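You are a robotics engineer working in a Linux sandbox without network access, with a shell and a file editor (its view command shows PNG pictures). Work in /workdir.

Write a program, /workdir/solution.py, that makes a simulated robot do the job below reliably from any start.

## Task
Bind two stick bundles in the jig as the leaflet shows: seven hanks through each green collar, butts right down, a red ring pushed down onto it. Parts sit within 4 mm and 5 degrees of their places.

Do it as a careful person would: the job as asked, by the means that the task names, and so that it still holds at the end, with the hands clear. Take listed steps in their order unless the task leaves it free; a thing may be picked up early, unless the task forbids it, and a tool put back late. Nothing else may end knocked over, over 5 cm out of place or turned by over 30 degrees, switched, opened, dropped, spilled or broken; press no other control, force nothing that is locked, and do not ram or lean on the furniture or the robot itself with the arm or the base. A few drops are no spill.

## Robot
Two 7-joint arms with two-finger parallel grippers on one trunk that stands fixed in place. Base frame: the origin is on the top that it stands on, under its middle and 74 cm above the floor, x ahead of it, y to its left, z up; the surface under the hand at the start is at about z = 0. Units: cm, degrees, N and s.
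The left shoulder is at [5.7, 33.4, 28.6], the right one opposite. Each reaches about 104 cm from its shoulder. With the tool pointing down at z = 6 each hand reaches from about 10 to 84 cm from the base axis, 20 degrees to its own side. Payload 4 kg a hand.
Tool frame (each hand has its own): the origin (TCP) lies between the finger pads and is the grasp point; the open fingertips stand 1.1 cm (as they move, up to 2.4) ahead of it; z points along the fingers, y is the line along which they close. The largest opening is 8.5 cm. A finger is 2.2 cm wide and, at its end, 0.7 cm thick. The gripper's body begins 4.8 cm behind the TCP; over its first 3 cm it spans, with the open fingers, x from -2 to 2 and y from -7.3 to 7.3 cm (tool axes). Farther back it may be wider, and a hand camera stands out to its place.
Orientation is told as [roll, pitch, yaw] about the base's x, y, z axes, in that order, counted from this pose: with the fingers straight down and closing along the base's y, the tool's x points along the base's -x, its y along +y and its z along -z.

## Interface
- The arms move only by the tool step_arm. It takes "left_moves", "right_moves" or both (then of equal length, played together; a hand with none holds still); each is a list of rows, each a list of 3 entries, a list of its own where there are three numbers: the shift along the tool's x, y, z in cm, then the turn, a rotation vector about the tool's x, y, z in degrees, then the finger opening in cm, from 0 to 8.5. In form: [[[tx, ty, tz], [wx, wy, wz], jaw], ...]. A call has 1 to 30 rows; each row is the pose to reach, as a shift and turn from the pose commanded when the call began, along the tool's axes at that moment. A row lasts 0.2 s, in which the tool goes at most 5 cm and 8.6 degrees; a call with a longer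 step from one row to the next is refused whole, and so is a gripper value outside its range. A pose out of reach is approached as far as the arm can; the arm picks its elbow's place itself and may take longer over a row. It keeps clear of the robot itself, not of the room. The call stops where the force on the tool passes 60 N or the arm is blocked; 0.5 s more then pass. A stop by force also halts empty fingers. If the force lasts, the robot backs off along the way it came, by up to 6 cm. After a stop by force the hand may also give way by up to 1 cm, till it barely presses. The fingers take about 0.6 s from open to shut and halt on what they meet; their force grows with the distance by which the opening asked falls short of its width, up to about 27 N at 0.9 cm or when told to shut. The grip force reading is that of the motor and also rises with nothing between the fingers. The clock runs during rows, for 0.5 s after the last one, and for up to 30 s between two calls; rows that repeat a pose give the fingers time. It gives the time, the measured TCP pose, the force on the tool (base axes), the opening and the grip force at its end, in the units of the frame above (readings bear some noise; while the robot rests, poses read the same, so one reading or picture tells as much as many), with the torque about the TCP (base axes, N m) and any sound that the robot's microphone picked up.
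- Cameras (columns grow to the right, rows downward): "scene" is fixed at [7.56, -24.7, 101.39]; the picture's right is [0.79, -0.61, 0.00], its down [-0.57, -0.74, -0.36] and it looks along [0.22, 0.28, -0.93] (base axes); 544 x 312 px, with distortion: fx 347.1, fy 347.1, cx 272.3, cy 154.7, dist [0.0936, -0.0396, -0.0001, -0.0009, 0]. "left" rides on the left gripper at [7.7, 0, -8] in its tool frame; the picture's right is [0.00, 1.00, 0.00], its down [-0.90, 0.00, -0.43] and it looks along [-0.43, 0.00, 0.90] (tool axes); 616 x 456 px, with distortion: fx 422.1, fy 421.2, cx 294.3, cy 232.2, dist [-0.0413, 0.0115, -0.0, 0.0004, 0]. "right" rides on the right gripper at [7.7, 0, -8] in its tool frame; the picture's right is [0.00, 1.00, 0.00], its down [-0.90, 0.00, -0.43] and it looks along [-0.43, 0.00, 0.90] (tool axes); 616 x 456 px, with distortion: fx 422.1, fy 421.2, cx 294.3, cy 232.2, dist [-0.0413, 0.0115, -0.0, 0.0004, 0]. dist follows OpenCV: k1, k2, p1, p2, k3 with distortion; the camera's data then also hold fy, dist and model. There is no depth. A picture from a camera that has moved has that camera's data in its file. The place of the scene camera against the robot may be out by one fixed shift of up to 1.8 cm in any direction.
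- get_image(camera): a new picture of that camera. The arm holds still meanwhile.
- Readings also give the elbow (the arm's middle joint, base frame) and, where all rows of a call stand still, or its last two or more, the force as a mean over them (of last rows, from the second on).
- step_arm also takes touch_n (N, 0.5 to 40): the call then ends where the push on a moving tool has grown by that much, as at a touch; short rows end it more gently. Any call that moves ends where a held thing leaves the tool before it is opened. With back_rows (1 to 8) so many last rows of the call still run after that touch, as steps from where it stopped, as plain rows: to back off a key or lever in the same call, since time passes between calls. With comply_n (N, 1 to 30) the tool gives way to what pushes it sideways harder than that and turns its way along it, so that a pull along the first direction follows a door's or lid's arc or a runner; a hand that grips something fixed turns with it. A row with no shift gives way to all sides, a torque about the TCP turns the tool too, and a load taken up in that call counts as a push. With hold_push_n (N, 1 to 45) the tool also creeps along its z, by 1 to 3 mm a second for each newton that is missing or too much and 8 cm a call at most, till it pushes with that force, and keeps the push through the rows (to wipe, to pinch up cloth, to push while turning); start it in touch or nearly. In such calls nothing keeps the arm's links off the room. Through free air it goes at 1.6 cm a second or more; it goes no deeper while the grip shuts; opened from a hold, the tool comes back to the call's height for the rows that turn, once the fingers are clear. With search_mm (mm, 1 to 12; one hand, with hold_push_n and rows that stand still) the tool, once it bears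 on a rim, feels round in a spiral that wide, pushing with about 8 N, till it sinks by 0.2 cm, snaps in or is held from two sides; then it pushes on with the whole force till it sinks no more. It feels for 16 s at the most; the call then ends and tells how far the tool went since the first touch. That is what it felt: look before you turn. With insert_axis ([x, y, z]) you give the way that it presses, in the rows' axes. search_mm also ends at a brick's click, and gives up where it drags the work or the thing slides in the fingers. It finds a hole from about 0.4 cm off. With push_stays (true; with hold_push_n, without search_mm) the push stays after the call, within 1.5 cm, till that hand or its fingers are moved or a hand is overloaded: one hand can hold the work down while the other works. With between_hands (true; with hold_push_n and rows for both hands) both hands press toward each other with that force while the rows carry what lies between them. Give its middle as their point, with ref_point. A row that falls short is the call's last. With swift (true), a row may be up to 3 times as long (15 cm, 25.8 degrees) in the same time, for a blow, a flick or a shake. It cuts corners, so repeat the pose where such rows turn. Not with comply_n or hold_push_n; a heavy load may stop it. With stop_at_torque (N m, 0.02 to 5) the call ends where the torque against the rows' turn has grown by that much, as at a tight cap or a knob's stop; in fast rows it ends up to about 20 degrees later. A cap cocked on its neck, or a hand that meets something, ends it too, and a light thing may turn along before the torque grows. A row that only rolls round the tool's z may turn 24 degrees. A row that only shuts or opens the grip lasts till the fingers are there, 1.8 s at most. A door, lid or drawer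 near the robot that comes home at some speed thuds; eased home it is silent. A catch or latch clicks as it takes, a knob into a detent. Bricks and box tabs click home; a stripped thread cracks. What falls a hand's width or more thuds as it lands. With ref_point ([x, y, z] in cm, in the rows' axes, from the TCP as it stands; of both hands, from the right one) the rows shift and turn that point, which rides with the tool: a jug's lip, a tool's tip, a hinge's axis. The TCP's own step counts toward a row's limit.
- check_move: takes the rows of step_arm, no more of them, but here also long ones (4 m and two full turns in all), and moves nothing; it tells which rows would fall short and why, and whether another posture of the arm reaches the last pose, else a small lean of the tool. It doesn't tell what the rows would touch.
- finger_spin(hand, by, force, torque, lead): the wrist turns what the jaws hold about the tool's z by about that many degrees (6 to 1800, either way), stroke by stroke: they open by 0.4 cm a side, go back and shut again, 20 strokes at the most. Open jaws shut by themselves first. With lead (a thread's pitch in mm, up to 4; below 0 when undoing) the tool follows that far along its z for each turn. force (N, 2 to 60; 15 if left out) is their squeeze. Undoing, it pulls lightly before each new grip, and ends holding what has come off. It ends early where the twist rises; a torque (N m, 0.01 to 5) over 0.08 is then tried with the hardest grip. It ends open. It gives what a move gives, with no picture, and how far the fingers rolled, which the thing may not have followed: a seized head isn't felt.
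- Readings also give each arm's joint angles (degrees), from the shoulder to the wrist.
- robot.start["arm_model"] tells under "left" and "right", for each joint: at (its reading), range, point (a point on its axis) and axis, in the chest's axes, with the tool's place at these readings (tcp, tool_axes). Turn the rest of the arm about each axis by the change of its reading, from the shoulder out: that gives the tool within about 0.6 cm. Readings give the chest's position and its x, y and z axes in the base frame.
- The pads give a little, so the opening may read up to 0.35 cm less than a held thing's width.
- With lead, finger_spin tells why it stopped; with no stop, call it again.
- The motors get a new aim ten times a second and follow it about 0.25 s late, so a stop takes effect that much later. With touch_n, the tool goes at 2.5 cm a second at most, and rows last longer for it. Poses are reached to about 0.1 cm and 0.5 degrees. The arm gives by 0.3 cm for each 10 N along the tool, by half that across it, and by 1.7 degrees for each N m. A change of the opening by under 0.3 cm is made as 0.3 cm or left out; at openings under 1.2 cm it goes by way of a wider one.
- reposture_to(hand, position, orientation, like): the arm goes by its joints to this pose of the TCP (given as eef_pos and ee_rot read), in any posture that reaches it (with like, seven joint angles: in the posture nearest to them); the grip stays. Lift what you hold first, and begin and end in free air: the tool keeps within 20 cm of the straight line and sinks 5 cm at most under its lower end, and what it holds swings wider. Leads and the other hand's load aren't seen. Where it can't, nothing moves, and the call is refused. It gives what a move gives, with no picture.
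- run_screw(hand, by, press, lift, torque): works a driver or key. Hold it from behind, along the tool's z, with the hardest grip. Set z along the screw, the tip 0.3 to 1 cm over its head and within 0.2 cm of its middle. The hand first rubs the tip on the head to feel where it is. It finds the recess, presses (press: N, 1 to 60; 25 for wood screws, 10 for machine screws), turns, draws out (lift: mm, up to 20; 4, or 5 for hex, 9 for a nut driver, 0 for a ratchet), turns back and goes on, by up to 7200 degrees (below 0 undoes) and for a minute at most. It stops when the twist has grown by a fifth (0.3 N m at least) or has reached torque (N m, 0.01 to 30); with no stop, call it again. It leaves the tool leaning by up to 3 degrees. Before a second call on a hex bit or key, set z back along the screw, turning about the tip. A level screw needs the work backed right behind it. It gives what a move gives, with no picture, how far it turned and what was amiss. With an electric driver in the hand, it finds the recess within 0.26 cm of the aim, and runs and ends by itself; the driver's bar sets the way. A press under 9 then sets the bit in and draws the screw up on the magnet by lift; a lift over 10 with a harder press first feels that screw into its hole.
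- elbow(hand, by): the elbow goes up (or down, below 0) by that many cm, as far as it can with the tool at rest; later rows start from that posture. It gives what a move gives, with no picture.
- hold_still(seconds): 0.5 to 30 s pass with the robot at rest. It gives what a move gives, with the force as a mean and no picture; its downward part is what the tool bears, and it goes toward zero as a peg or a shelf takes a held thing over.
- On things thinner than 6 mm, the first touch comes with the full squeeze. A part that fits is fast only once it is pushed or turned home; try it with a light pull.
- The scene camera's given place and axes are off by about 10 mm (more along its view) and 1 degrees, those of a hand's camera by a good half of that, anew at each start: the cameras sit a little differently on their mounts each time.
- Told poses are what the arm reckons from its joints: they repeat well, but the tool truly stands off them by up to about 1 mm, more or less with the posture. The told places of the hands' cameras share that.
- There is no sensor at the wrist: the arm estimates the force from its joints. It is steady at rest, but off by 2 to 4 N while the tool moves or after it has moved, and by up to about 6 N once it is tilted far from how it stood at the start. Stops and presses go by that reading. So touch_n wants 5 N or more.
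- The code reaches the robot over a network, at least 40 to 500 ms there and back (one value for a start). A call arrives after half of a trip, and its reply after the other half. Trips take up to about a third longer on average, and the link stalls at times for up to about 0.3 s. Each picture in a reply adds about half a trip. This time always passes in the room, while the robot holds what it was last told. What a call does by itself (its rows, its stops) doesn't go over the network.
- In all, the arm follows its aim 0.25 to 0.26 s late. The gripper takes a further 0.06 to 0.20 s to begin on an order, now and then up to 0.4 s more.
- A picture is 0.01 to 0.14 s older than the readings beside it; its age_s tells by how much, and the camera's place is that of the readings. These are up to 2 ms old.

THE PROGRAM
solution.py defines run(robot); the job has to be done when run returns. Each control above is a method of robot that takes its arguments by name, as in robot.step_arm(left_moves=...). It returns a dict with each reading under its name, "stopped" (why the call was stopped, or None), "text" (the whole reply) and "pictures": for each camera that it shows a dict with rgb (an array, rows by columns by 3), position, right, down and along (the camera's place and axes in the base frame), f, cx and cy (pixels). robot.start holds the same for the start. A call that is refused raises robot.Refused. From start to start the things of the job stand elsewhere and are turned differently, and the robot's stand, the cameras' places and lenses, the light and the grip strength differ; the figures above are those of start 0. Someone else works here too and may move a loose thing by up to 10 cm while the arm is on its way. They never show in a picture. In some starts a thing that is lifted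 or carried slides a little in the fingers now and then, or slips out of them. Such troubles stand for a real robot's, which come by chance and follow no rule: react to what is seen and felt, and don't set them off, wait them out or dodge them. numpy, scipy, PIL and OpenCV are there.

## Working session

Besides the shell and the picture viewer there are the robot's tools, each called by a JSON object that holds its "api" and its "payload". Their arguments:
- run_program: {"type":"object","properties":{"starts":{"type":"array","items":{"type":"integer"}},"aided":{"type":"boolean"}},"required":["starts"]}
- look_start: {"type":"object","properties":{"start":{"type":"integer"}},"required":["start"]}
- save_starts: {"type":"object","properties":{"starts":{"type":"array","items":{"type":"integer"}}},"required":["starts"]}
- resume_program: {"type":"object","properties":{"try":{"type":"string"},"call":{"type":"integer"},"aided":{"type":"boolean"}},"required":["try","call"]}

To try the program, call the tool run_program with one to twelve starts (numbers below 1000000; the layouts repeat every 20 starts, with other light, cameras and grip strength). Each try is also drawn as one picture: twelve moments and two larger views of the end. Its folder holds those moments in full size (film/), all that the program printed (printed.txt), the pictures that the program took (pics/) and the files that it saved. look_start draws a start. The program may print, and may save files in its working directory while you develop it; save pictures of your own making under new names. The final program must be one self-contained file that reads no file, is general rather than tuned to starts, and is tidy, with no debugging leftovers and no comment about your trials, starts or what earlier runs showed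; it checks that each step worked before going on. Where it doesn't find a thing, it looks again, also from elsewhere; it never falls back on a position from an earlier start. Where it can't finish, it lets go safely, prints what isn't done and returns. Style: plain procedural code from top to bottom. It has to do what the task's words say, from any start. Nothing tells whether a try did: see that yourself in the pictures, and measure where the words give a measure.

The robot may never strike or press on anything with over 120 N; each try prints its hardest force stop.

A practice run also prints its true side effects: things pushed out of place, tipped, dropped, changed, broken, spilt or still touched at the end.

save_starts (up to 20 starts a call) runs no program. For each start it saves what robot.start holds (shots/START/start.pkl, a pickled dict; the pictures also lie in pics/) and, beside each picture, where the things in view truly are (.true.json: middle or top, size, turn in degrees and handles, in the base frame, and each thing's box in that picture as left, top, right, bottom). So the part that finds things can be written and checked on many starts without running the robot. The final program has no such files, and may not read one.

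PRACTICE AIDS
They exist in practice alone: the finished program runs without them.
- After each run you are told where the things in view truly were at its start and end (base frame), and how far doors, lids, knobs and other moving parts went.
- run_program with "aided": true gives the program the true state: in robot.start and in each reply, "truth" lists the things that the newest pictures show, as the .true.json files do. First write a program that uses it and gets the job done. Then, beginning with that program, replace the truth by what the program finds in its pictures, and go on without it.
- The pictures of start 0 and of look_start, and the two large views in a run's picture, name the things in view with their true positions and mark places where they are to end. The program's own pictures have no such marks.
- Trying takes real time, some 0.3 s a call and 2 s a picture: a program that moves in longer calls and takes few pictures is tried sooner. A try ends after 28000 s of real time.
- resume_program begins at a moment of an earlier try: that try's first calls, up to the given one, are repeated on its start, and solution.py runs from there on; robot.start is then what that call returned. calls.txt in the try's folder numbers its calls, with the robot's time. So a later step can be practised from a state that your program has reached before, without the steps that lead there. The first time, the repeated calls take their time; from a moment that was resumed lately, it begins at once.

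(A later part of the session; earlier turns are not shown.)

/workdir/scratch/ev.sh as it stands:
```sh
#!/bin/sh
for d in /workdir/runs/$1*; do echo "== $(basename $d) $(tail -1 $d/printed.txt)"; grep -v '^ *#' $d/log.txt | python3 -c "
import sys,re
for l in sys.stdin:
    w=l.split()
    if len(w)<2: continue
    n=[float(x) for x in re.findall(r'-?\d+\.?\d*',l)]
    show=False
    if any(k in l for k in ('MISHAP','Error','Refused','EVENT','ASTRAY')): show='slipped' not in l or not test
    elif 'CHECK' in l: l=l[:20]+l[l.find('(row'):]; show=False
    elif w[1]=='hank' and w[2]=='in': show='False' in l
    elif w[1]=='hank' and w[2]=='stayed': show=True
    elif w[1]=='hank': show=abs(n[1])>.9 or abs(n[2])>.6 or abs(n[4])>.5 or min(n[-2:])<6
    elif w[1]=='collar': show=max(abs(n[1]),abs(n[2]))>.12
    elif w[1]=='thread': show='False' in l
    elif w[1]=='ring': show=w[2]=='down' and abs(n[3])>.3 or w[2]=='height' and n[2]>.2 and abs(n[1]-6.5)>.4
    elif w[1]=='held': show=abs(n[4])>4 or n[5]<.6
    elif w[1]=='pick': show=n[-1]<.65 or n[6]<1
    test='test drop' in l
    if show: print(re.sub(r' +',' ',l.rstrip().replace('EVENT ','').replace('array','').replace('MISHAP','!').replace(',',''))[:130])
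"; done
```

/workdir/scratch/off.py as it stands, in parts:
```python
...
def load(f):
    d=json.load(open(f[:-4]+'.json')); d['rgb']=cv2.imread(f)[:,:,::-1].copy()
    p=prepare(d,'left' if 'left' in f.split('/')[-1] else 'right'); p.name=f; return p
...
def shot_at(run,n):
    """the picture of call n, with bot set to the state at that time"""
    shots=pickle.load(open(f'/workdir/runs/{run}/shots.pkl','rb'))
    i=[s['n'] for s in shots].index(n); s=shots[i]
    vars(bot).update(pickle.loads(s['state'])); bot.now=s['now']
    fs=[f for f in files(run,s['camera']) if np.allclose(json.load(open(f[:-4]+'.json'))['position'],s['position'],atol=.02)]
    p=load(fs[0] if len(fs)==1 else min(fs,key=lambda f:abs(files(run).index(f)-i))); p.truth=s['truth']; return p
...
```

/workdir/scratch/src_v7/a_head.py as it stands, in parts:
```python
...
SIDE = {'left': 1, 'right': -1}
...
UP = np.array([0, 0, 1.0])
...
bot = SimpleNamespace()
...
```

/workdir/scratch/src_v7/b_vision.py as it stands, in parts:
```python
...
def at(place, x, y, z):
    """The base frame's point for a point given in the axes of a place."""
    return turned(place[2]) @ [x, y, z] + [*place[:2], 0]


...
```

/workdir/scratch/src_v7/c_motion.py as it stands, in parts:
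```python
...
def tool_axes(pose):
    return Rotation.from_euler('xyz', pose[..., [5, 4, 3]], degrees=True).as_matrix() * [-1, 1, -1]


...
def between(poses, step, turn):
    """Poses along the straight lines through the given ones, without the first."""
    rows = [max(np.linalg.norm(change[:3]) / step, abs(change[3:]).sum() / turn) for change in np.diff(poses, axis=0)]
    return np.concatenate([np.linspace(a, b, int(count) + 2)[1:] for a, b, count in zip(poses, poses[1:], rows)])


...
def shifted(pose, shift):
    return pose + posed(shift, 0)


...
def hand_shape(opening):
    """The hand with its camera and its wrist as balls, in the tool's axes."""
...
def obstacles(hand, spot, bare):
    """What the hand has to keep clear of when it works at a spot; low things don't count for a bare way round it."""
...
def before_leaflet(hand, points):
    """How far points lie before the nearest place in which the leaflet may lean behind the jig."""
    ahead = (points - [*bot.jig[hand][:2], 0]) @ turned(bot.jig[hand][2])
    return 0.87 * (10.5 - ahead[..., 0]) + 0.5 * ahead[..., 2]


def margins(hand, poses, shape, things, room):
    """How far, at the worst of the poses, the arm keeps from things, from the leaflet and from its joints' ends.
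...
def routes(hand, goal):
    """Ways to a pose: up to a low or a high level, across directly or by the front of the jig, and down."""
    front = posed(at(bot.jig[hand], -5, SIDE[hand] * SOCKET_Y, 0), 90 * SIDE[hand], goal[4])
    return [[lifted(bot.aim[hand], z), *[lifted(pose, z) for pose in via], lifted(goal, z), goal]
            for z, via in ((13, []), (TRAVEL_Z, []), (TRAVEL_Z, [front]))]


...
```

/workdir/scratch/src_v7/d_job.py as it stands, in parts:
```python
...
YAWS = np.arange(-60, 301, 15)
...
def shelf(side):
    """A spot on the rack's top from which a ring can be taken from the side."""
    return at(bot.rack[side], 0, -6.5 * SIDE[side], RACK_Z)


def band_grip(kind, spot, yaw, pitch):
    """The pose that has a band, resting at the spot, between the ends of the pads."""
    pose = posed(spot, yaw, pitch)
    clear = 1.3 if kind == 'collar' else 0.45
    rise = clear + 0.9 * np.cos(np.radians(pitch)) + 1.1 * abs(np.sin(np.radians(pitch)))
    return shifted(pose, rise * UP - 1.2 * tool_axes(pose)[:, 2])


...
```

{"api": "run_program", "payload": {"starts": [250,251,252,253,254,255,256,257,258,259], "aided": true}}

```text
start 250: the program ran to its end; ended at 892 s after 457 calls; force stops 0; side effects: none; picture: runs/058_start250/film.png
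truly, at the start (base frame, cm): palm stick hank middle [42.6, 34.5, 13.3], turned -90.0 degrees; palm stick hank middle [42.6, 29.5, 13.3], turned -90.0 degrees; palm stick hank middle [42.6, 24.5, 13.3], turned -90.0 degrees; palm stick hank middle [42.6, 19.5, 13.3], turned -90.0 degrees; palm stick hank middle [37.6, 32.0, 13.3], turned -90.0 degrees; palm stick hank middle [37.6, 27.0, 13.3], turned -90.0 degrees; palm stick hank middle [37.6, 22.0, 13.3], turned -90.0 degrees; green raffia collar middle [27.4, 16.4, 1.4], turned 4.0 degrees; red raffia ring middle [24.8, 33.3, 0.8], turned 91.0 degrees; palm stick hank middle [42.6, -17.5, 13.3], turned -90.0 degrees; palm stick hank middle [42.6, -22.5, 13.3], turned -90.0 degrees; palm stick hank middle [42.6, -27.5, 13.3], turned -90.0 degrees; palm stick hank middle [42.6, -32.5, 13.3], turned -90.0 degrees; palm stick hank middle [37.6, -20.0, 13.3], turned -90.0 degrees; palm stick hank middle [37.6, -25.0, 13.3], turned -90.0 degrees; palm stick hank middle [37.6, -30.0, 13.3], turned -90.0 degrees
truly, at the end (base frame, cm): palm stick hank middle [33.4, 8.7, 13.7], turned -90.0 degrees; palm stick hank middle [34.5, 9.3, 13.7], turned -90.0 degrees; palm stick hank middle [35.6, 8.7, 13.7], turned -89.0 degrees; palm stick hank middle [34.5, 8.0, 13.7], turned -90.0 degrees; palm stick hank middle [33.3, 7.3, 13.7], turned -90.0 degrees; palm stick hank middle [34.5, 6.6, 13.7], turned -90.0 degrees; palm stick hank middle [35.6, 7.3, 13.7], turned -90.0 degrees; green raffia collar middle [34.5, 8.0, 4.8], turned -11.0 degrees; red raffia ring middle [34.5, 7.9, 7.0], turned -165.0 degrees; palm stick hank middle [34.5, -6.0, 13.7], turned -90.0 degrees; palm stick hank middle [35.6, -6.7, 13.7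], turned -90.0 degrees; palm stick hank middle [33.4, -6.7, 13.7], turned -90.0 degrees; palm stick hank middle [35.6, -5.3, 13.7], turned -90.0 degrees; palm stick hank middle [34.5, -4.6, 13.7], turned -89.0 degrees; palm stick hank middle [33.2, -5.3, 13.7], turned -90.0 degrees; green raffia collar middle [34.5, -6.0, 4.8], turned -131.0 degrees
Both bundles are bound.

start 251: the program ran to its end; ended at 896 s after 458 calls; force stops 0; side effects: none; picture: runs/058_start251/film.png
truly, at the start (base frame, cm): palm stick hank middle [42.6, 34.5, 13.3], turned -90.0 degrees; palm stick hank middle [42.6, 29.5, 13.3], turned -90.0 degrees; palm stick hank middle [42.6, 24.5, 13.3], turned -90.0 degrees; palm stick hank middle [42.6, 19.5, 13.3], turned -90.0 degrees; palm stick hank middle [37.6, 32.0, 13.3], turned -90.0 degrees; palm stick hank middle [37.6, 27.0, 13.3], turned -90.0 degrees; palm stick hank middle [37.6, 22.0, 13.3], turned -90.0 degrees; green raffia collar middle [25.9, 19.6, 1.4], turned 148.0 degrees; red raffia ring middle [17.6, 23.3, 0.8], turned 8.0 degrees; palm stick hank middle [42.6, -17.5, 13.3], turned -90.0 degrees; palm stick hank middle [42.6, -22.5, 13.3], turned -90.0 degrees; palm stick hank middle [42.6, -27.5, 13.3], turned -90.0 degrees; palm stick hank middle [42.6, -32.5, 13.3], turned -90.0 degrees; palm stick hank middle [37.6, -20.0, 13.3], turned -90.0 degrees; palm stick hank middle [37.6, -25.0, 13.3], turned -90.0 degrees; palm stick hank middle [37.6, -30.0, 13.3], turned -90.0 degrees
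truly, at the end (base frame, cm): palm stick hank middle [33.2, 8.7, 13.7], turned -90.0 degrees; palm stick hank middle [34.5, 9.4, 13.7], turned -91.0 degrees; palm stick hank middle [35.7, 8.7, 13.7], turned -90.0 degrees; palm stick hank middle [34.5, 8.0, 13.7], turned -90.0 degrees; palm stick hank middle [33.2, 7.3, 13.7], turned -90.0 degrees; palm stick hank middle [34.5, 6.7, 13.7], turned -90.0 degrees; palm stick hank middle [35.7, 7.3, 13.7], turned -89.0 degrees; green raffia collar middle [34.5, 8.0, 4.8], turned 149.0 degrees; red raffia ring middle [34.4, 8.0, 7.0], turned -83.0 degrees; palm stick hank middle [34.5, -6.0, 13.7], turned -90.0 degrees; palm stick hank middle [35.8, -6.6, 13.7], turned -90.0 degrees; palm stick hank middle [34.5, -7.4, 13.7], turned -90.0 degrees; palm stick hank middle [33.2, -6.7, 13.7], turned -90.0 degrees; palm stick hank middle [35.7, -5.3, 13.7], turned -90.0 degrees; palm stick hank middle [34.6, -4.5, 13.7], turned -89.0 degrees; palm stick hank middle [33.2, -5.3, 13.7], turned -89.0 degrees
Both bundles are bound.

start 252: the program ran to its end; ended at 1015 s after 549 calls; force stops 0; side effects: none; picture: runs/058_start252/film.png
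truly, at the start (base frame, cm): palm stick hank middle [37.6, 29.5, 13.3], turned -90.0 degrees; palm stick hank middle [37.6, 24.5, 13.3], turned -90.0 degrees; palm stick hank middle [37.6, 19.5, 13.3], turned -90.0 degrees; palm stick hank middle [37.6, 14.5, 13.3], turned -90.0 degrees; palm stick hank middle [32.6, 27.0, 13.3], turned -90.0 degrees; palm stick hank middle [32.6, 22.0, 13.3], turned -90.0 degrees; palm stick hank middle [32.6, 17.0, 13.3], turned -90.0 degrees; green raffia collar middle [18.8, 5.8, 1.4], turned -14.0 degrees; red raffia ring middle [23.2, 16.0, 0.8], turned 104.0 degrees; palm stick hank middle [37.6, -22.5, 13.3], turned -90.0 degrees; palm stick hank middle [37.6, -27.5, 13.3], turned -90.0 degrees; palm stick hank middle [37.6, -32.5, 13.3], turned -90.0 degrees; palm stick hank middle [37.6, -37.5, 13.3], turned -90.0 degrees; palm stick hank middle [32.6, -25.0, 13.3], turned -90.0 degrees; palm stick hank middle [32.6, -30.0, 13.3], turned -90.0 degrees; palm stick hank middle [32.6, -35.0, 13.3], turned -90.0 degrees
truly, at the end (base frame, cm): palm stick hank middle [28.4, 3.7, 13.7], turned -90.0 degrees; palm stick hank middle [29.5, 4.4, 13.7], turned -90.0 degrees; palm stick hank middle [30.8, 3.6, 13.7], turned -120.0 degrees; palm stick hank middle [29.5, 3.0, 13.7], turned -90.0 degrees; palm stick hank middle [28.3, 2.3, 13.7], turned -90.0 degrees; palm stick hank middle [29.6, 1.6, 13.7], turned -91.0 degrees; palm stick hank middle [30.7, 2.3, 13.7], turned -90.0 degrees; green raffia collar middle [29.4, 3.0, 4.8], turned -29.0 degrees; red raffia ring middle [29.5, 3.0, 7.0], turned 29.0 degrees; palm stick hank middle [29.5, -11.0, 13.7], turned -90.0 degrees; palm stick hank middle [30.6, -11.7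, 13.7], turned -90.0 degrees; palm stick hank middle [29.5, -12.3, 13.7], turned -90.0 degrees; palm stick hank middle [28.4, -11.7, 13.7], turned -90.0 degrees; palm stick hank middle [30.8, -10.3, 13.7], turned -90.0 degrees; palm stick hank middle [29.5, -9.6, 13.7], turned -90.0 degrees; palm stick hank middle [28.3, -10.3, 13.7], turned -89.0 degrees
Both bundles are bound.

start 253: the program ran to its end; ended at 961 s after 523 calls; force stops 0; side effects: none; picture: runs/058_start253/film.png
truly, at the start (base frame, cm): palm stick hank middle [42.6, 24.5, 13.3], turned -90.0 degrees; palm stick hank middle [42.6, 19.5, 13.3], turned -90.0 degrees; palm stick hank middle [42.6, 14.5, 13.3], turned -90.0 degrees; palm stick hank middle [42.6, 9.5, 13.3], turned -90.0 degrees; palm stick hank middle [37.6, 22.0, 13.3], turned -90.0 degrees; palm stick hank middle [37.6, 17.0, 13.3], turned -90.0 degrees; palm stick hank middle [37.6, 12.0, 13.3], turned -90.0 degrees; green raffia collar middle [14.8, -3.5, 1.4], turned -100.0 degrees; red raffia ring middle [13.7, 17.3, 0.8], turned 157.0 degrees; palm stick hank middle [42.6, -27.5, 13.3], turned -90.0 degrees; palm stick hank middle [42.6, -32.5, 13.3], turned -90.0 degrees; palm stick hank middle [42.6, -37.5, 13.3], turned -90.0 degrees; palm stick hank middle [42.6, -42.5, 13.3], turned -90.0 degrees; palm stick hank middle [37.6, -30.0, 13.3], turned -90.0 degrees; palm stick hank middle [37.6, -35.0, 13.3], turned -90.0 degrees; palm stick hank middle [37.6, -40.0, 13.3], turned -90.0 degrees
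truly, at the end (base frame, cm): palm stick hank middle [33.3, -1.3, 13.7], turned -90.0 degrees; palm stick hank middle [34.5, -0.6, 13.7], turned -90.0 degrees; palm stick hank middle [35.7, -1.3, 13.7], turned -90.0 degrees; palm stick hank middle [34.5, -2.0, 13.7], turned -90.0 degrees; palm stick hank middle [33.3, -2.7, 13.7], turned -90.0 degrees; palm stick hank middle [35.6, -2.7, 13.7], turned -90.0 degrees; green raffia collar middle [34.5, -2.0, 4.8], turned -120.0 degrees; red raffia ring middle [34.5, -2.0, 7.0], turned 30.0 degrees; palm stick hank middle [34.5, -16.0, 13.7], turned -90.0 degrees; palm stick hank middle [35.7, -16.7, 13.7], turned -90.0 degrees; palm stick hank middle [33.3, -16.7, 13.7], turned -90.0 degrees; palm stick hank middle [35.6, -15.4, 13.7], turned -90.0 degrees; palm stick hank middle [34.5, -14.6, 13.7], turned -90.0 degrees; palm stick hank middle [33.2, -15.3, 13.7], turned -90.0 degrees; green raffia collar middle [34.5, -16.0, 4.8], turned -82.0 degrees; red raffia ring middle [34.5, -16.0, 7.0], turned -89.0 degrees
Both bundles are bound.

start 254: the program ran to its end; ended at 1525 s after 657 calls; force stops 0; side effects: none; picture: runs/058_start254/film.png
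truly, at the start (base frame, cm): palm stick hank middle [42.6, 34.5, 13.3], turned -90.0 degrees; palm stick hank middle [42.6, 29.5, 13.3], turned -90.0 degrees; palm stick hank middle [42.6, 24.5, 13.3], turned -90.0 degrees; palm stick hank middle [42.6, 19.5, 13.3], turned -90.0 degrees; palm stick hank middle [37.6, 32.0, 13.3], turned -90.0 degrees; palm stick hank middle [37.6, 27.0, 13.3], turned -90.0 degrees; palm stick hank middle [37.6, 22.0, 13.3], turned -90.0 degrees; green raffia collar middle [14.1, 10.4, 1.4], turned 4.0 degrees; red raffia ring middle [20.1, 29.0, 0.8], turned -149.0 degrees; palm stick hank middle [42.6, -17.5, 13.3], turned -90.0 degrees; palm stick hank middle [42.6, -22.5, 13.3], turned -90.0 degrees; palm stick hank middle [42.6, -27.5, 13.3], turned -90.0 degrees; palm stick hank middle [42.6, -32.5, 13.3], turned -90.0 degrees; palm stick hank middle [37.6, -20.0, 13.3], turned -90.0 degrees; palm stick hank middle [37.6, -25.0, 13.3], turned -90.0 degrees; palm stick hank middle [37.6, -30.0, 13.3], turned -90.0 degrees
truly, at the end (base frame, cm): palm stick hank middle [33.3, 8.7, 13.7], turned -90.0 degrees; palm stick hank middle [34.5, 9.4, 13.7], turned -90.0 degrees; palm stick hank middle [35.7, 8.7, 13.7], turned -91.0 degrees; palm stick hank middle [34.5, 8.0, 13.7], turned -90.0 degrees; palm stick hank middle [35.6, 7.3, 13.7], turned -90.0 degrees; green raffia collar middle [34.4, 8.0, 4.8], turned 4.0 degrees; red raffia ring middle [34.5, 8.0, 7.0], turned -60.0 degrees; palm stick hank middle [34.5, -6.0, 13.7], turned -90.0 degrees; palm stick hank middle [35.8, -6.7, 13.7], turned 120.0 degrees; palm stick hank middle [33.3, -6.7, 13.7], turned -90.0 degrees; palm stick hank middle [35.6, -5.3, 13.7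], turned -91.0 degrees; palm stick hank middle [34.5, -4.7, 13.7], turned -91.0 degrees; palm stick hank middle [33.3, -5.4, 13.7], turned -90.0 degrees; green raffia collar middle [34.6, -6.1, 4.8], turned -58.0 degrees; red raffia ring middle [34.5, -6.1, 7.0], turned -91.0 degrees; broom bundle middle [36.4, 59.0, 1.2], turned -90.0 degrees
Both bundles are bound.

start 255: the program ran to its end; ended at 1064 s after 532 calls; force stops 0; side effects: none; picture: runs/058_start255/film.png
truly, at the start (base frame, cm): palm stick hank middle [42.6, 24.5, 13.3], turned -90.0 degrees; palm stick hank middle [42.6, 19.5, 13.3], turned -90.0 degrees; palm stick hank middle [42.6, 14.5, 13.3], turned -90.0 degrees; palm stick hank middle [42.6, 9.5, 13.3], turned -90.0 degrees; palm stick hank middle [37.6, 22.0, 13.3], turned -90.0 degrees; palm stick hank middle [37.6, 17.0, 13.3], turned -90.0 degrees; palm stick hank middle [37.6, 12.0, 13.3], turned -90.0 degrees; green raffia collar middle [21.8, -5.6, 1.4], turned 129.0 degrees; red raffia ring middle [18.8, 11.7, 0.8], turned -30.0 degrees; palm stick hank middle [42.6, -27.5, 13.3], turned -90.0 degrees; palm stick hank middle [42.6, -32.5, 13.3], turned -90.0 degrees; palm stick hank middle [42.6, -37.5, 13.3], turned -90.0 degrees; palm stick hank middle [42.6, -42.5, 13.3], turned -90.0 degrees; palm stick hank middle [37.6, -30.0, 13.3], turned -90.0 degrees; palm stick hank middle [37.6, -35.0, 13.3], turned -90.0 degrees; palm stick hank middle [37.6, -40.0, 13.3], turned -90.0 degrees
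truly, at the end (base frame, cm): palm stick hank middle [33.1, -1.3, 13.7], turned -90.0 degrees; palm stick hank middle [34.5, -0.6, 13.7], turned -90.0 degrees; palm stick hank middle [35.6, -1.3, 13.7], turned -90.0 degrees; palm stick hank middle [34.5, -2.0, 13.7], turned -90.0 degrees; palm stick hank middle [33.3, -2.7, 13.7], turned -90.0 degrees; palm stick hank middle [34.6, -3.4, 13.7], turned -90.0 degrees; palm stick hank middle [35.7, -2.7, 13.7], turned -90.0 degrees; green raffia collar middle [34.5, -2.0, 4.8], turned 126.0 degrees; red raffia ring middle [34.4, -2.0, 7.0], turned -134.0 degrees; palm stick hank middle [34.6, -16.0, 13.7], turned -90.0 degrees; palm stick hank middle [35.8, -16.7, 13.7], turned -89.0 degrees; palm stick hank middle [34.5, -17.4, 13.7], turned -83.0 degrees; palm stick hank middle [33.3, -16.7, 13.7], turned -90.0 degrees; palm stick hank middle [35.8, -15.3, 13.7], turned -90.0 degrees; palm stick hank middle [34.5, -14.7, 13.7], turned -90.0 degrees; palm stick hank middle [33.2, -15.4, 13.7], turned -90.0 degrees
Both bundles are bound.

start 256: the program ran to its end; ended at 976 s after 477 calls; force stops 0; side effects: none; picture: runs/058_start256/film.png
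truly, at the start (base frame, cm): palm stick hank middle [42.6, 24.5, 13.3], turned -90.0 degrees; palm stick hank middle [42.6, 19.5, 13.3], turned -90.0 degrees; palm stick hank middle [42.6, 14.5, 13.3], turned -90.0 degrees; palm stick hank middle [42.6, 9.5, 13.3], turned -90.0 degrees; palm stick hank middle [37.6, 22.0, 13.3], turned -90.0 degrees; palm stick hank middle [37.6, 17.0, 13.3], turned -90.0 degrees; palm stick hank middle [37.6, 12.0, 13.3], turned -90.0 degrees; green raffia collar middle [25.8, 8.9, 1.4], turned -56.0 degrees; red raffia ring middle [20.2, 19.3, 0.8], turned -44.0 degrees; palm stick hank middle [42.6, -27.5, 13.3], turned -90.0 degrees; palm stick hank middle [42.6, -32.5, 13.3], turned -90.0 degrees; palm stick hank middle [42.6, -37.5, 13.3], turned -90.0 degrees; palm stick hank middle [42.6, -42.5, 13.3], turned -90.0 degrees; palm stick hank middle [37.6, -30.0, 13.3], turned -90.0 degrees; palm stick hank middle [37.6, -35.0, 13.3], turned -90.0 degrees; palm stick hank middle [37.6, -40.0, 13.3], turned -90.0 degrees
truly, at the end (base frame, cm): palm stick hank middle [33.2, -1.3, 13.7], turned -90.0 degrees; palm stick hank middle [34.5, -0.5, 13.7], turned -90.0 degrees; palm stick hank middle [35.7, -1.3, 13.7], turned -90.0 degrees; palm stick hank middle [34.5, -2.0, 13.7], turned -90.0 degrees; palm stick hank middle [33.5, -2.7, 13.7], turned -90.0 degrees; palm stick hank middle [34.5, -3.4, 13.7], turned -90.0 degrees; palm stick hank middle [35.8, -2.6, 13.7], turned -89.0 degrees; green raffia collar middle [34.5, -2.0, 4.8], turned -58.0 degrees; red raffia ring middle [34.5, -2.0, 7.0], turned -44.0 degrees; palm stick hank middle [34.5, -16.0, 13.7], turned -90.0 degrees; palm stick hank middle [35.6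, -16.6, 13.7], turned -90.0 degrees; palm stick hank middle [34.5, -17.3, 13.7], turned -91.0 degrees; palm stick hank middle [33.2, -16.7, 13.7], turned -90.0 degrees; palm stick hank middle [35.6, -15.3, 13.7], turned -90.0 degrees; palm stick hank middle [34.5, -14.6, 13.7], turned -90.0 degrees; palm stick hank middle [33.2, -15.2, 13.7], turned -90.0 degrees
Both bundles are bound.

start 257: the program ran to its end; ended at 864 s after 457 calls; force stops 0; side effects: none; picture: runs/058_start257/film.png
truly, at the start (base frame, cm): palm stick hank middle [42.6, 44.5, 13.3], turned -90.0 degrees; palm stick hank middle [42.6, 39.5, 13.3], turned -90.0 degrees; palm stick hank middle [42.6, 34.5, 13.3], turned -90.0 degrees; palm stick hank middle [42.6, 29.5, 13.3], turned -90.0 degrees; palm stick hank middle [37.6, 42.0, 13.3], turned -90.0 degrees; palm stick hank middle [37.6, 37.0, 13.3], turned -90.0 degrees; palm stick hank middle [37.6, 32.0, 13.3], turned -90.0 degrees; green raffia collar middle [23.4, 9.0, 1.4], turned -109.0 degrees; red raffia ring middle [25.4, 28.6, 0.8], turned -130.0 degrees; palm stick hank middle [42.6, -7.5, 13.3], turned -90.0 degrees; palm stick hank middle [42.6, -12.5, 13.3], turned -90.0 degrees; palm stick hank middle [42.6, -17.5, 13.3], turned -90.0 degrees; palm stick hank middle [42.6, -22.5, 13.3], turned -90.0 degrees; palm stick hank middle [37.6, -10.0, 13.3], turned -90.0 degrees; palm stick hank middle [37.6, -15.0, 13.3], turned -90.0 degrees; palm stick hank middle [37.6, -20.0, 13.3], turned -90.0 degrees
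truly, at the end (base frame, cm): palm stick hank middle [33.4, 18.7, 13.7], turned -89.0 degrees; palm stick hank middle [34.5, 19.4, 13.7], turned -90.0 degrees; palm stick hank middle [35.7, 18.7, 13.7], turned -90.0 degrees; palm stick hank middle [34.5, 18.0, 13.7], turned -90.0 degrees; palm stick hank middle [33.3, 17.3, 13.7], turned -89.0 degrees; palm stick hank middle [34.5, 16.6, 13.7], turned -90.0 degrees; palm stick hank middle [35.6, 17.3, 13.7], turned -90.0 degrees; green raffia collar middle [34.5, 18.0, 4.8], turned -109.0 degrees; red raffia ring middle [34.6, 18.0, 7.0], turned -118.0 degrees; palm stick hank middle [34.5, 4.0, 13.7], turned -90.0 degrees; palm stick hank middle [35.8, 3.3, 13.7], turned -90.0 degrees; palm stick hank middle [34.5, 2.7, 13.7], turned -90.0 degrees; palm stick hank middle [33.4, 3.3, 13.7], turned -90.0 degrees; palm stick hank middle [35.7, 4.7, 13.7], turned -90.0 degrees; palm stick hank middle [34.5, 5.3, 13.7], turned -90.0 degrees; palm stick hank middle [33.4, 4.8, 13.7], turned -90.0 degrees
Both bundles are bound.

start 258: the program ran to its end; ended at 1175 s after 543 calls; force stops 0; side effects: none; picture: runs/058_start258/film.png
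truly, at the start (base frame, cm): palm stick hank middle [42.6, 44.5, 13.3], turned -90.0 degrees; palm stick hank middle [42.6, 39.5, 13.3], turned -90.0 degrees; palm stick hank middle [42.6, 34.5, 13.3], turned -90.0 degrees; palm stick hank middle [42.6, 29.5, 13.3], turned -90.0 degrees; palm stick hank middle [37.6, 42.0, 13.3], turned -90.0 degrees; palm stick hank middle [37.6, 37.0, 13.3], turned -90.0 degrees; palm stick hank middle [37.6, 32.0, 13.3], turned -90.0 degrees; green raffia collar middle [23.3, 23.9, 1.4], turned 73.0 degrees; red raffia ring middle [27.1, 32.1, 0.8], turned 15.0 degrees; palm stick hank middle [42.6, -7.5, 13.3], turned -90.0 degrees; palm stick hank middle [42.6, -12.5, 13.3], turned -90.0 degrees; palm stick hank middle [42.6, -17.5, 13.3], turned -90.0 degrees; palm stick hank middle [42.6, -22.5, 13.3], turned -90.0 degrees; palm stick hank middle [37.6, -10.0, 13.3], turned -90.0 degrees; palm stick hank middle [37.6, -15.0, 13.3], turned -90.0 degrees; palm stick hank middle [37.6, -20.0, 13.3], turned -90.0 degrees
truly, at the end (base frame, cm): palm stick hank middle [33.2, 18.7, 13.7], turned -90.0 degrees; palm stick hank middle [34.5, 19.4, 13.7], turned -90.0 degrees; palm stick hank middle [35.6, 18.7, 13.7], turned -90.0 degrees; palm stick hank middle [34.5, 18.0, 13.7], turned -90.0 degrees; palm stick hank middle [33.3, 17.3, 13.7], turned -90.0 degrees; palm stick hank middle [34.5, 16.6, 13.7], turned -90.0 degrees; palm stick hank middle [35.7, 17.3, 13.7], turned -90.0 degrees; green raffia collar middle [34.5, 18.0, 4.8], turned 29.0 degrees; red raffia ring middle [34.5, 18.0, 7.0], turned -60.0 degrees; palm stick hank middle [34.5, 4.0, 13.7], turned -89.0 degrees; palm stick hank middle [35.7, 3.3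, 13.7], turned 150.0 degrees; palm stick hank middle [34.6, 2.6, 13.7], turned -90.0 degrees; palm stick hank middle [33.4, 3.3, 13.7], turned -89.0 degrees; palm stick hank middle [35.7, 4.6, 13.7], turned -89.0 degrees; palm stick hank middle [34.4, 5.4, 13.7], turned -90.0 degrees; palm stick hank middle [33.4, 4.7, 13.7], turned -90.0 degrees
Both bundles are bound.

start 259: the program ran to its end; ended at 1413 s after 656 calls; force stops 0; side effects: none; picture: runs/058_start259/film.png
truly, at the start (base frame, cm): palm stick hank middle [42.6, 34.5, 13.3], turned -90.0 degrees; palm stick hank middle [42.6, 29.5, 13.3], turned -90.0 degrees; palm stick hank middle [42.6, 24.5, 13.3], turned -90.0 degrees; palm stick hank middle [42.6, 19.5, 13.3], turned -90.0 degrees; palm stick hank middle [37.6, 32.0, 13.3], turned -90.0 degrees; palm stick hank middle [37.6, 27.0, 13.3], turned -90.0 degrees; palm stick hank middle [37.6, 22.0, 13.3], turned -90.0 degrees; green raffia collar middle [24.4, 16.9, 1.4], turned 82.0 degrees; red raffia ring middle [16.8, 24.3, 0.8], turned -130.0 degrees; palm stick hank middle [42.6, -17.5, 13.3], turned -90.0 degrees; palm stick hank middle [42.6, -22.5, 13.3], turned -90.0 degrees; palm stick hank middle [42.6, -27.5, 13.3], turned -90.0 degrees; palm stick hank middle [42.6, -32.5, 13.3], turned -90.0 degrees; palm stick hank middle [37.6, -20.0, 13.3], turned -90.0 degrees; palm stick hank middle [37.6, -25.0, 13.3], turned -90.0 degrees; palm stick hank middle [37.6, -30.0, 13.3], turned -90.0 degrees
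truly, at the end (base frame, cm): palm stick hank middle [33.2, 8.7, 13.7], turned -90.0 degrees; palm stick hank middle [34.5, 9.4, 13.7], turned -90.0 degrees; palm stick hank middle [35.8, 8.7, 13.7], turned -90.0 degrees; palm stick hank middle [34.5, 8.0, 13.7], turned -90.0 degrees; palm stick hank middle [33.3, 7.3, 13.7], turned 90.0 degrees; palm stick hank middle [35.5, 7.3, 13.7], turned -90.0 degrees; green raffia collar middle [34.5, 8.0, 4.8], turned 83.0 degrees; red raffia ring middle [34.5, 8.0, 7.0], turned 0.0 degrees; palm stick hank middle [34.5, -6.0, 13.7], turned -60.0 degrees; palm stick hank middle [35.6, -6.7, 13.7], turned -90.0 degrees; palm stick hank middle [33.4, -6.7, 13.7], turned -90.0 degrees; palm stick hank middle [35.7, -5.3, 13.7], turned -90.0 degrees; palm stick hank middle [34.5, -4.6, 13.7], turned -89.0 degrees; palm stick hank middle [33.4, -5.3, 13.7], turned -90.0 degrees; green raffia collar middle [34.5, -6.0, 4.8], turned 180.0 degrees; red raffia ring middle [34.5, -6.0, 7.0], turned -46.0 degrees
Both bundles are bound.
```

```bash
cd /workdir; sh scratch/ev.sh 058 | grep -v "held ring \[-0"
```

```text
== 058_start250 Both bundles are bound.
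== 058_start251 Both bundles are bound.
 391.8 ASTRAY right 1.07
== 058_start252 Both bundles are bound.
 265.0 hank [ 0.02 1.86 -0.1 -0.1 ] [-0.06 0.01 -0. ] [11.54 13.84 20.28]
 388.4 ! add_hank left the part slipped out of the fingers
 452.9 found (([37.91 19.69 25.84]) ([-0.04 -0. -1. ]))
 861.0 ! fit_ring right the part slipped out of the fingers
== 058_start253 Both bundles are bound.
 147.9 held collar [0.17 0.03 1.59] -4.36 0.98
 155.0 held collar [ 0.2 -0.14 1.7 ] -8.9 0.95
 163.1 held collar [ 0.36 -0.02 1.39] -8.6 0.98
 431.9 ! add_hank left the part slipped out of the fingers
 500.4 found (([36.48 16.4 25.93]) ([ 0.02 0.03 -1. ]))
== 058_start254 Both bundles are bound.
 226.4 hank [-0.32 -0. 0.02 0.12] [ 0.39 -0.01 0. ] [10.16 10.94 5.95]
 314.1 ! add_hank right the part slipped out of the fingers
 361.9 found (([ 8.47 -4.27 0.72]) ([ 0.89 -0.46 0.02]))
 623.6 hank [-0.3 -0.62 -0.16 -0.02] [ 0.05 -0. 0. ] [25.23 19.48 25.71]
 662.5 hank [-0.69 1.16 -0.18 0.04] [-0.18 0.01 -0.01] [20. 22.89 28.81]
 675.1 hank in left 330 [-0.69 0.04 25.56] [-0.04 -0.07 4.5 ] False [0.5 0.1 0.0]
 679.7 hank [-0.83 1.25 -0.24 0.02] [-0.11 0.01 -0.01] [22.18 23.33 30.02]
 723.4 hank [-0.54 0.79 -0.2 0.02] [-0.06 0.01 -0. ] [21.5 25.54 31.87]
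 766.2 hank [-0.57 1.09 -0.2 -0.02] [-0.12 0.01 -0.01] [27.56 22.89 28.58]
 851.7 hank [-0.52 0.98 0.08 0.06] [ 0.17 -0.01 0.01] [13.4 15.92 6.53]
1157.5 ! fit_ring right the ring is no longer where it was
1232.6 ! fit_ring right there is no clear way to the part
1336.7 ! fit_ring right there is no clear way to the part
== 058_start255 Both bundles are bound.
 162.9 ! seat_collar right the collar would not go down to its place
 502.7 hank in right 210 [-0.02 -0.12 24.06] [ 0.07 -0.04 6.05] False [-0.1 0.2 -0.4]
 512.7 hank in right 210 [ 0.01 -0.14 24.05] [0.05 0.01 6.04] False [0.7 0.7 0.4]
== 058_start256 Both bundles are bound.
 146.8 ASTRAY left 1.22
 208.7 hank in left None [ 0. 0.14 24.57] [ 0.11 -0.06 5.53] False [-1.5 0.4 -0.3]
== 058_start257 Both bundles are bound.
== 058_start258 Both bundles are bound.
 254.9 hank [-0.02 0.62 0.16 0.06] [-0.04 0. -0. ] [26.27 16.62 19.68]
 309.0 ! add_hank right the part slipped out of the fingers
 363.0 found (([41.55 -3.02 0.87]) ([-0.96 -0.27 -0.01]))
== 058_start259 Both bundles are bound.
 105.3 ! seat_collar right the collar is no longer where it was
 173.5 collar [-0.05 0.13 0. ] 1.0
 306.6 ! add_hank right the part slipped out of the fingers
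 379.0 found (([ 43.11 -17.96 25.79]) ([-0.05 0.02 -1. ]))
 788.6 ! add_hank left the part slipped out of the fingers
 844.8 found (([ 29.43 -17.24 0.77]) ([-0.09 1. -0. ]))
 861.4 ! add_hank left the fingers did not close on the part
 928.2 found (([ 28.43 -17.26 0.76]) ([-0.09 1. 0.01]))
```

```bash
cd /workdir; grep -v "^ *#[0-9]" runs/058_start254/log.txt | awk '$1+0>1085 && $1+0<1480' | grep -v "refine\|level\|collar" | cut -c1-150 | head -40; python3 - <<'E'
import pickle,numpy as np
for s in pickle.load(open('/workdir/runs/058_start254/shots.pkl','rb'))[::-1]:
    h=[t['centre'] for t in s['truth'] or [] if 'hank' in t['name'] and t['centre'][1]>1]
    if len(h)==7: print('pic',s['n'],s['now']['clock'],np.round(h,1).tolist()); break
E
```

```text
1085.9 straighten 3.18 [-1.4, -0.1, -0.8] 0.0
1096.3 straighten 3.03 [-0.5, 1.4, -0.8] 0.2
1110.2 ring height 5.35 0.0
1130.6 band ring [  6.23 -12.42   1.  ] 5 [  6.06 -12.86   0.72] [0. 0. 1.] 0.92
1130.6 band ring [35.45  9.09  1.  ] 3 [34.67  8.17  4.48] [0. 0. 1.] 0.32
1130.6 way right 111 4 42.28 [   6.22  -12.59    2.76 -120.    -15.      0.  ] 2.03
1155.4 pick ring [  6.06 -12.86   0.8 ] [0. 0. 1.] [ 0.06 -0.03  0.  ] 1.0
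1157.5 pick ring [  6.12 -12.9    0.8 ] [0. 0. 1.] [-8.91  3.97  0.  ] 0.84
1157.5 MISHAP fit_ring right the ring is no longer where it was
1177.7 ring height 5.35 0.0
1198.0 band ring [-1.61 -8.58  3.  ] 4 [-2.85 -8.93  0.7 ] [0. 0. 1.] 0.97
1198.0 band ring [35.45  9.14  1.  ] 3 [34.59  8.05  4.63] [0. 0. 1.] 0.32
1198.0 way right 22 4 42.28 [ -3.45  -9.53   2.71  45.   -45.     0.  ] 5.61
1225.0 pick ring [-2.85 -8.93  0.8 ] [0. 0. 1.] [0.19 0.14 0.  ] 0.97
1227.3 pick ring [-2.66 -8.79  0.8 ] [0. 0. 1.] [-0.04 -0.06  0.  ] 0.96
1232.6 MISHAP fit_ring right there is no clear way to the part
1273.4 ring height 5.35 0.0
1293.2 band ring [-1.89 -8.62  2.5 ] 4 [-2.89 -8.81  0.78] [0. 0. 1.] 0.97
1293.2 band ring [35.52  9.11  1.  ] 3 [34.51  8.14  6.73] [-0.38 -0.11  0.92] 0.48
1293.2 band ring [35.46  7.89  3.  ] 3 [34.44  8.18  6.74] [ 0.28 -0.2   0.94] 0.52
1293.2 band ring [-8.99  8.02  1.  ] 2 [-10.06   8.03   0.96] [0. 0. 1.] 0.12
1293.2 way right 22 4 42.28 [ -3.49  -9.41   2.71  45.   -45.     0.  ] 5.58
1329.0 pick ring [-2.89 -8.81  0.8 ] [0. 0. 1.] [0.11 0.12 0.  ] 0.97
1331.3 pick ring [-2.78 -8.69  0.8 ] [0. 0. 1.] [-0.01 -0.02  0.  ] 0.96
1336.7 MISHAP fit_ring right there is no clear way to the part
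1361.2 ring height 5.35 0.0
1381.9 band ring [ 20.8  -10.98   1.  ] 5 [ 20.69 -10.96   0.88] [0. 0. 1.] 0.96
1381.9 band ring [35.46  9.11  1.  ] 3 [34.5   8.14  6.82] [-0.36 -0.13  0.93] 0.49
1381.9 band ring [35.48  7.89  3.  ] 3 [34.45  8.14  6.88] [ 0.23 -0.13  0.96] 0.5
1381.9 way right 228 4 42.28 [ 20.69 -10.65   2.76 -90.   -15.     0.  ] 1.5
1411.2 pick ring [ 20.69 -10.96   0.8 ] [0. 0. 1.] [-0.03  0.08  0.  ] 1.0
1414.1 pick ring [ 20.67 -10.88   0.8 ] [0. 0. 1.] [-0.   -0.06  0.  ] 1.0
1419.6 way right 43 4 34.0 [  39.53  -18.16    6.76 -120.    -15.      0.  ] 6.05
1424.9 held ring [-0.14 -0.15  2.14] -0.01 1.0
1433.1 set ring [-0.02  0.08 -0.03] True
1443.8 way right 9 4 44.0 [ 39.37 -19.49   6.41 -89.97  62.     0.  ] 9.35
1448.5 pick ring [ 39.37 -18.43   4.8 ] [0. 0. 1.] [0.15 0.31 0.  ] 1.0
1451.3 pick ring [ 39.53 -18.12   4.8 ] [0. 0. 1.] [-0.03  0.04  0.  ] 0.7
1460.2 held ring [-0.77  0.02  1.29] 7.14 0.93
pic 644 1489.2 [[33.3, 8.7, 13.7], [34.5, 9.4, 13.7], [35.7, 8.7, 13.7], [34.5, 8.0, 13.7], [33.3, 7.3, 13.7], [34.5, 6.6, 13.7], [35.6, 7.3, 13.7]]
```

```bash
cd /workdir; n=$(grep -n "1227.3 pick" runs/058_start254/log.txt | cut -d: -f1); sed -n "$n,$((n+16))p" runs/058_start254/log.txt | cut -c1-200; echo ...; n=$(grep -n "1331.3 pick" runs/058_start254/log.txt | cut -d: -f1); sed -n "$n,$((n+12))p" runs/058_start254/log.txt | cut -c1-220; grep "state" runs/058_start254/log.txt | tail -3; grep -n "pic right" runs/058_start254/log.txt | tail -36 | head -16 | tr '\n' ' ' | tr -s ' '
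```

```text
1227.3 pick ring [-2.66 -8.79  0.8 ] [0. 0. 1.] [-0.04 -0.06  0.  ] 0.96
       #541 step right t1230.6 [-3.22, -9.38, 2.74] [0.0, -45.1, 45.0] F[0.5, -0.1, 0.1] w7.03 q[   9  -59 -136  140   31   10   37] e[-30 -40  50]  
       #542 step right t1232.6 [-3.24, -9.38, 2.76] [0.0, -45.1, 45.0] F[0.4, -0.2, 0.1] w4.77 q[   9  -59 -136  140   31   10   37] e[-30 -40  50]  
1232.6 MISHAP fit_ring right there is no clear way to the part
       #543 step left t1234.0 [38.04, 41.99, 43.96] [0.0, 0.0, 90.2] F[0.5, 0.5, -0.2] w7.51 q[ -8   3   8  80   0  98 106] e[ 8 34 71]  
       #544 repo left t1235.6 [38.04, 41.99, 43.96] [0.0, 0.0, 90.2] F[0.6, 0.5, -0.1] w7.51 q[ -8   3   8  80   0  98 106] e[ 8 34 71]  
       #545 step right t1242.5 [4.9, -9.76, 33.97] [-0.1, -45.0, 45.1] F[-0.9, 1.8, -1.0] w4.77 q[   2   14 -154  129   47   88   55] e[ 16 -34  69]  
       #546 step right t1244.0 [-3.35, -9.36, 34.0] [-0.2, -45.1, 45.1] F[-0.4, 1.9, -1.2] w4.77 q[   9    2 -149  119   42   85   55] e[  7 -35  71]  
       #547 step right t1246.4 [-3.17, -9.43, 7.73] [0.0, -45.1, 45.0] F[-1.5, 0.4, 1.1] w4.77 q[   2  -44 -145  141   52   24   21] e[-23 -36  59]  
       #548 step right t1250.8 [-3.18, -9.36, 2.76] [0.0, -45.2, 45.0] F[-1.0, 1.4, 2.1] w4.77 q[   5  -56 -142  140   53   13   15] e[-29 -38  52]  
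       #549 step right t1252.3 [-3.21, -9.37, 2.75] [0.0, -45.2, 45.0] F[-1.1, 1.1, 1.0] w6.77 q[   4  -56 -142  140   53   14   15] e[-29 -38  52]  
       #550 step right t1253.7 [-5.76, -11.88, 8.24] [0.1, -45.0, 45.0] F[-0.2, 1.5, -0.5] w6.77 q[   4  -41 -153  138   45   33   22] e[-22 -36  60]  
       #551 step right t1256.2 [-5.73, -11.9, 37.03] [0.0, -44.8, 45.1] F[-1.9, 1.6, -0.8] w6.77 q[  20    2 -144  113   39   94   54] e[  7 -34  71]  
       #552 repo right t1263.9 [37.97, -42.03, 43.98] [-0.2, 0.1, -90.2] F[-1.5, 2.1, -0.9] w6.77 q[-25   3 -10  79   1  98 105] e[  8 -34  71]  
       #553 step right t1265.5 [37.97, -42.0, 43.98] [-0.2, 0.0, -90.1] F[-1.6, 2.2, -0.9] w8.51 q[-25   3 -10  79   1  98 105] e[  8 -34  71]  
       #554 step right t1266.6 [37.97, -42.0, 43.98] [-0.2, 0.0, -90.1] F[-1.4, 2.1, -0.9] w8.51 q[-25   3 -10  79   1  98 105] e[  8 -34  71]  
       #555 repo right t1268.2 [37.97, -42.0, 43.98] [-0.2, 0.0, -90.1] F[-1.4, 2.0, -0.9] w8.51 q[-25   3 -10  79   1  98 105] e[  8 -34  71]  
...
1331.3 pick ring [-2.78 -8.69  0.8 ] [0. 0. 1.] [-0.01 -0.02  0.  ] 0.96
       #580 step right t1334.7 [-3.38, -9.23, 2.71] [0.1, -45.1, 44.9] F[-1.5, 0.4, 0.6] w7.03 q[  14  -64 -128  140  -22   10   91] e[-30 -44  47]  
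       #581 step right t1336.7 [-3.39, -9.26, 2.75] [0.1, -45.0, 44.9] F[-2.1, 0.4, 0.6] w4.74 q[  14  -64 -128  140  -22   10   91] e[-30 -44  47]  
1336.7 MISHAP fit_ring right there is no clear way to the part
       #582 step left t1338.1 [38.04, 41.99, 43.96] [0.0, 0.0, 90.2] F[-0.1, 0.2, -0.7] w7.51 q[ -8   3   8  80   0  98 106] e[ 8 34 71]  
       #583 repo left t1339.5 [38.04, 41.99, 43.96] [0.0, 0.0, 90.2] F[0.1, 0.2, -0.7] w7.51 q[ -8   3   8  80   0  98 106] e[ 8 34 71]  
       #584 step right t1345.5 [18.64, -10.5, 34.02] [-0.1, -45.2, 44.8] F[-0.1, -0.4, 1.2] w0.07 q[ 71 -35 -13 137  29  44 125] e[ -1 -56  63] stopped in row 26 (right hand): the held thing left the tool; the commanded 
       #585 step right t1346.6 [18.64, -10.51, 37.01] [0.1, -45.1, 44.8] F[-1.6, -0.1, -1.8] w0.0 q[ 74 -36 -11 132  27  50 128] e[  0 -57  63]  
       #586 repo right t1351.7 [37.98, -42.06, 44.04] [0.2, 0.1, -89.8] F[1.2, 1.2, -1.6] w0.0 q[ -7   2  10  80  -1  98 107] e[  8 -34  71]  
       #587 step right t1353.4 [37.98, -42.03, 44.04] [0.2, 0.1, -89.8] F[1.3, 1.2, -1.6] w8.51 q[ -7   2  10  80  -1  98 107] e[  8 -34  71]  
       #588 step right t1354.5 [37.98, -42.03, 44.04] [0.2, 0.1, -89.8] F[1.1, 1.3, -1.6] w8.51 q[ -7   2  10  80  -1  98 107] e[  8 -34  71]  
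       #589 repo right t1356.0 [37.98, -42.03, 44.04] [0.2, 0.1, -89.8] F[1.1, 1.3, -1.6] w8.51 q[ -7   2  10  80  -1  98 107] e[  8 -34  71]  
       #590 step right t1359.6 [40.2, -15.91, 34.06] [0.0, 62.0, -59.7] F[-1.8, -1.5, -0.5] w8.51 q[ -9  31  -1  90 -45 103 136] e[ 27 -37  65]  
       # state 469 straighten ('right',)
       # state 482 fit_ring ('right',)
       # state 644 straighten ('right',)
592: #491 pic right 594: #494 pic right 596: #497 pic right 598: #500 pic right 600: #503 pic right 611: #507 pic right 614: #509 pic right 626: #519 pic right 630: #522 pic right 632: #525 pic right 634: #528 pic right 636: #531 pic right 638: #534 pic right 649: #538 pic right 652: #540 pic right 672: #558 pic right 
```

```bash
cd /workdir; cat scratch/cover.py | head -40; cat > scratch/t.py <<'E'
import warnings; warnings.simplefilter('ignore')
exec(open('/workdir/scratch/off.py').read())
shot_at('058_start254',540); hand='right'
bot.aim[hand]=np.array([-3.24,-9.38,2.76,45,-45,0.]); bot.held[hand]=4.77; bot.bands['ring']=[]
for name,spot,height in (('shelf',shelf(hand),11),('free',at(bot.jig[hand],-9.5,0,0),9),('free',at(bot.jig[hand],-9.5,-8,0),9)):
    things,shape=obstacles(hand,spot,2.2),hand_shape(7.0); room=max(0,2.2-.8-before_leaflet(hand,spot)); R=[]
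    for yaw in SIDE[hand]*YAWS:
        grip=band_grip('ring',spot,yaw,-45)
        for k,way in enumerate(routes(hand,shifted(grip,(height-5)*UP-5*tool_axes(grip)[:,2]))):
            g=margins(hand,between([bot.aim[hand],*way,grip],3,12),shape,things,room); R.append((g.min(),yaw,k,g))
    for r in sorted(R,key=lambda r:-r[0])[:3]: print(name,r[1:])
E
python3 scratch/t.py
```

```text
exec(open('/workdir/scratch/off.py').read())
import multiprocessing as mp, os
def note(*a): pass
def reachable(hand, way): return True
def setup(run, n):
    st=pickle.load(open(f'/workdir/runs/{run}/states.pkl','rb')); k=sorted(st)
    vars(bot).update(pickle.loads(st[k[n]]))
    for h in SIDE: bot.aim[h]=posed((38,42*SIDE[h],44),90*SIDE[h])
    bot.bands={k:[] for k in HEIGHT}
def one(a):
    run,n,kind,x,y,head=a; setup(run,n)
    jig=bot.jig['left']; p=np.array([x,y,0.])
    l=(p-[*jig[:2],0])@turned(jig[2])
    if abs(l[0])<4+2.2 and abs(l[1])<13+2.2: return None
    if l[0]>9: return None
    for s in SIDE:
        q=p-[*bot.rack[s][:2],0]
        if abs(q[0])<4.7+2.2 and abs(q[1])<10+2.2: return None
    if (np.linalg.norm(ROBOT[:,:3]-(p+2*UP),axis=1)-ROBOT[:,3]).min()<2.3: return None
    axis=UP if head is None else turned(head)@[1,0,0.02]
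    for hand in (('left','right') if y>0 else ('right','left')):
        yaws=SIDE[hand]*YAWS if head is None else yaws_along(hand,head)
        try:
            way_to_band(hand,kind,p,product(yaws,PITCHES),9); return True
        except NoWay: pass
    return False
if __name__=='__main__':
    run=sys.argv[1]; rng=np.random.default_rng(0)
    for n,kind in ((4,'collar'),(-4,'ring')):
        xs=np.arange(44,1,-4.); ys=np.arange(44,-45,-4.)
        heads=(None,0,45,90,135)
        jobs=[(run,n,kind,x,y,h) for x in xs for y in ys for h in heads]
        with mp.Pool(os.cpu_count()) as P: r=P.map(one,jobs,chunksize=5)
        r=np.array(r,object).reshape(len(xs),len(ys),5)
        print(kind, bot.jig if 0 else '')
        for i,x in enumerate(xs):
            print(f'{x:3.0f} '+' '.join('  ' if c[0] is None else ('.' if c[0] else 'F')+str(sum(not v for v in c[1:])).replace('0','.') for c in r[i]))
shelf (np.int64(-30), 1, array([-1.06,  5.41,  1.06, 30.16,  8.15,  6.95, 11.22, 25.28]))
shelf (np.int64(-90), 1, array([-1.15,  2.81,  1.06, 11.08,  8.15,  1.96, 15.32, 28.2 ]))
shelf (np.int64(-45), 1, array([-1.2 ,  4.74,  1.06, 25.06,  8.15,  6.84, 15.32, 26.95]))
free (np.int64(15), 0, array([-2.19, 16.8 , -0.45, 41.75,  8.1 , 16.74,  6.24, 36.28]))
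free (np.int64(15), 1, array([-2.19, 16.8 ,  1.06, 31.35,  8.15,  7.68,  6.24, 23.63]))
free (np.int64(30), 1, array([ 0.95, 16.  , -3.41, 32.76,  7.98,  7.68, -0.34, 20.58]))
free (np.int64(0), 0, array([-0.53, 17.67, -0.07, 42.65,  8.1 , 16.74,  9.37, 37.13]))
free (np.int64(0), 1, array([-0.53, 17.67,  1.06, 32.01,  8.15,  7.6 ,  9.37, 26.38]))
free (np.int64(-30), 1, array([-3.4 , 16.  ,  1.06, 22.53,  8.15,  5.91, 15.32, 28.2 ]))
```

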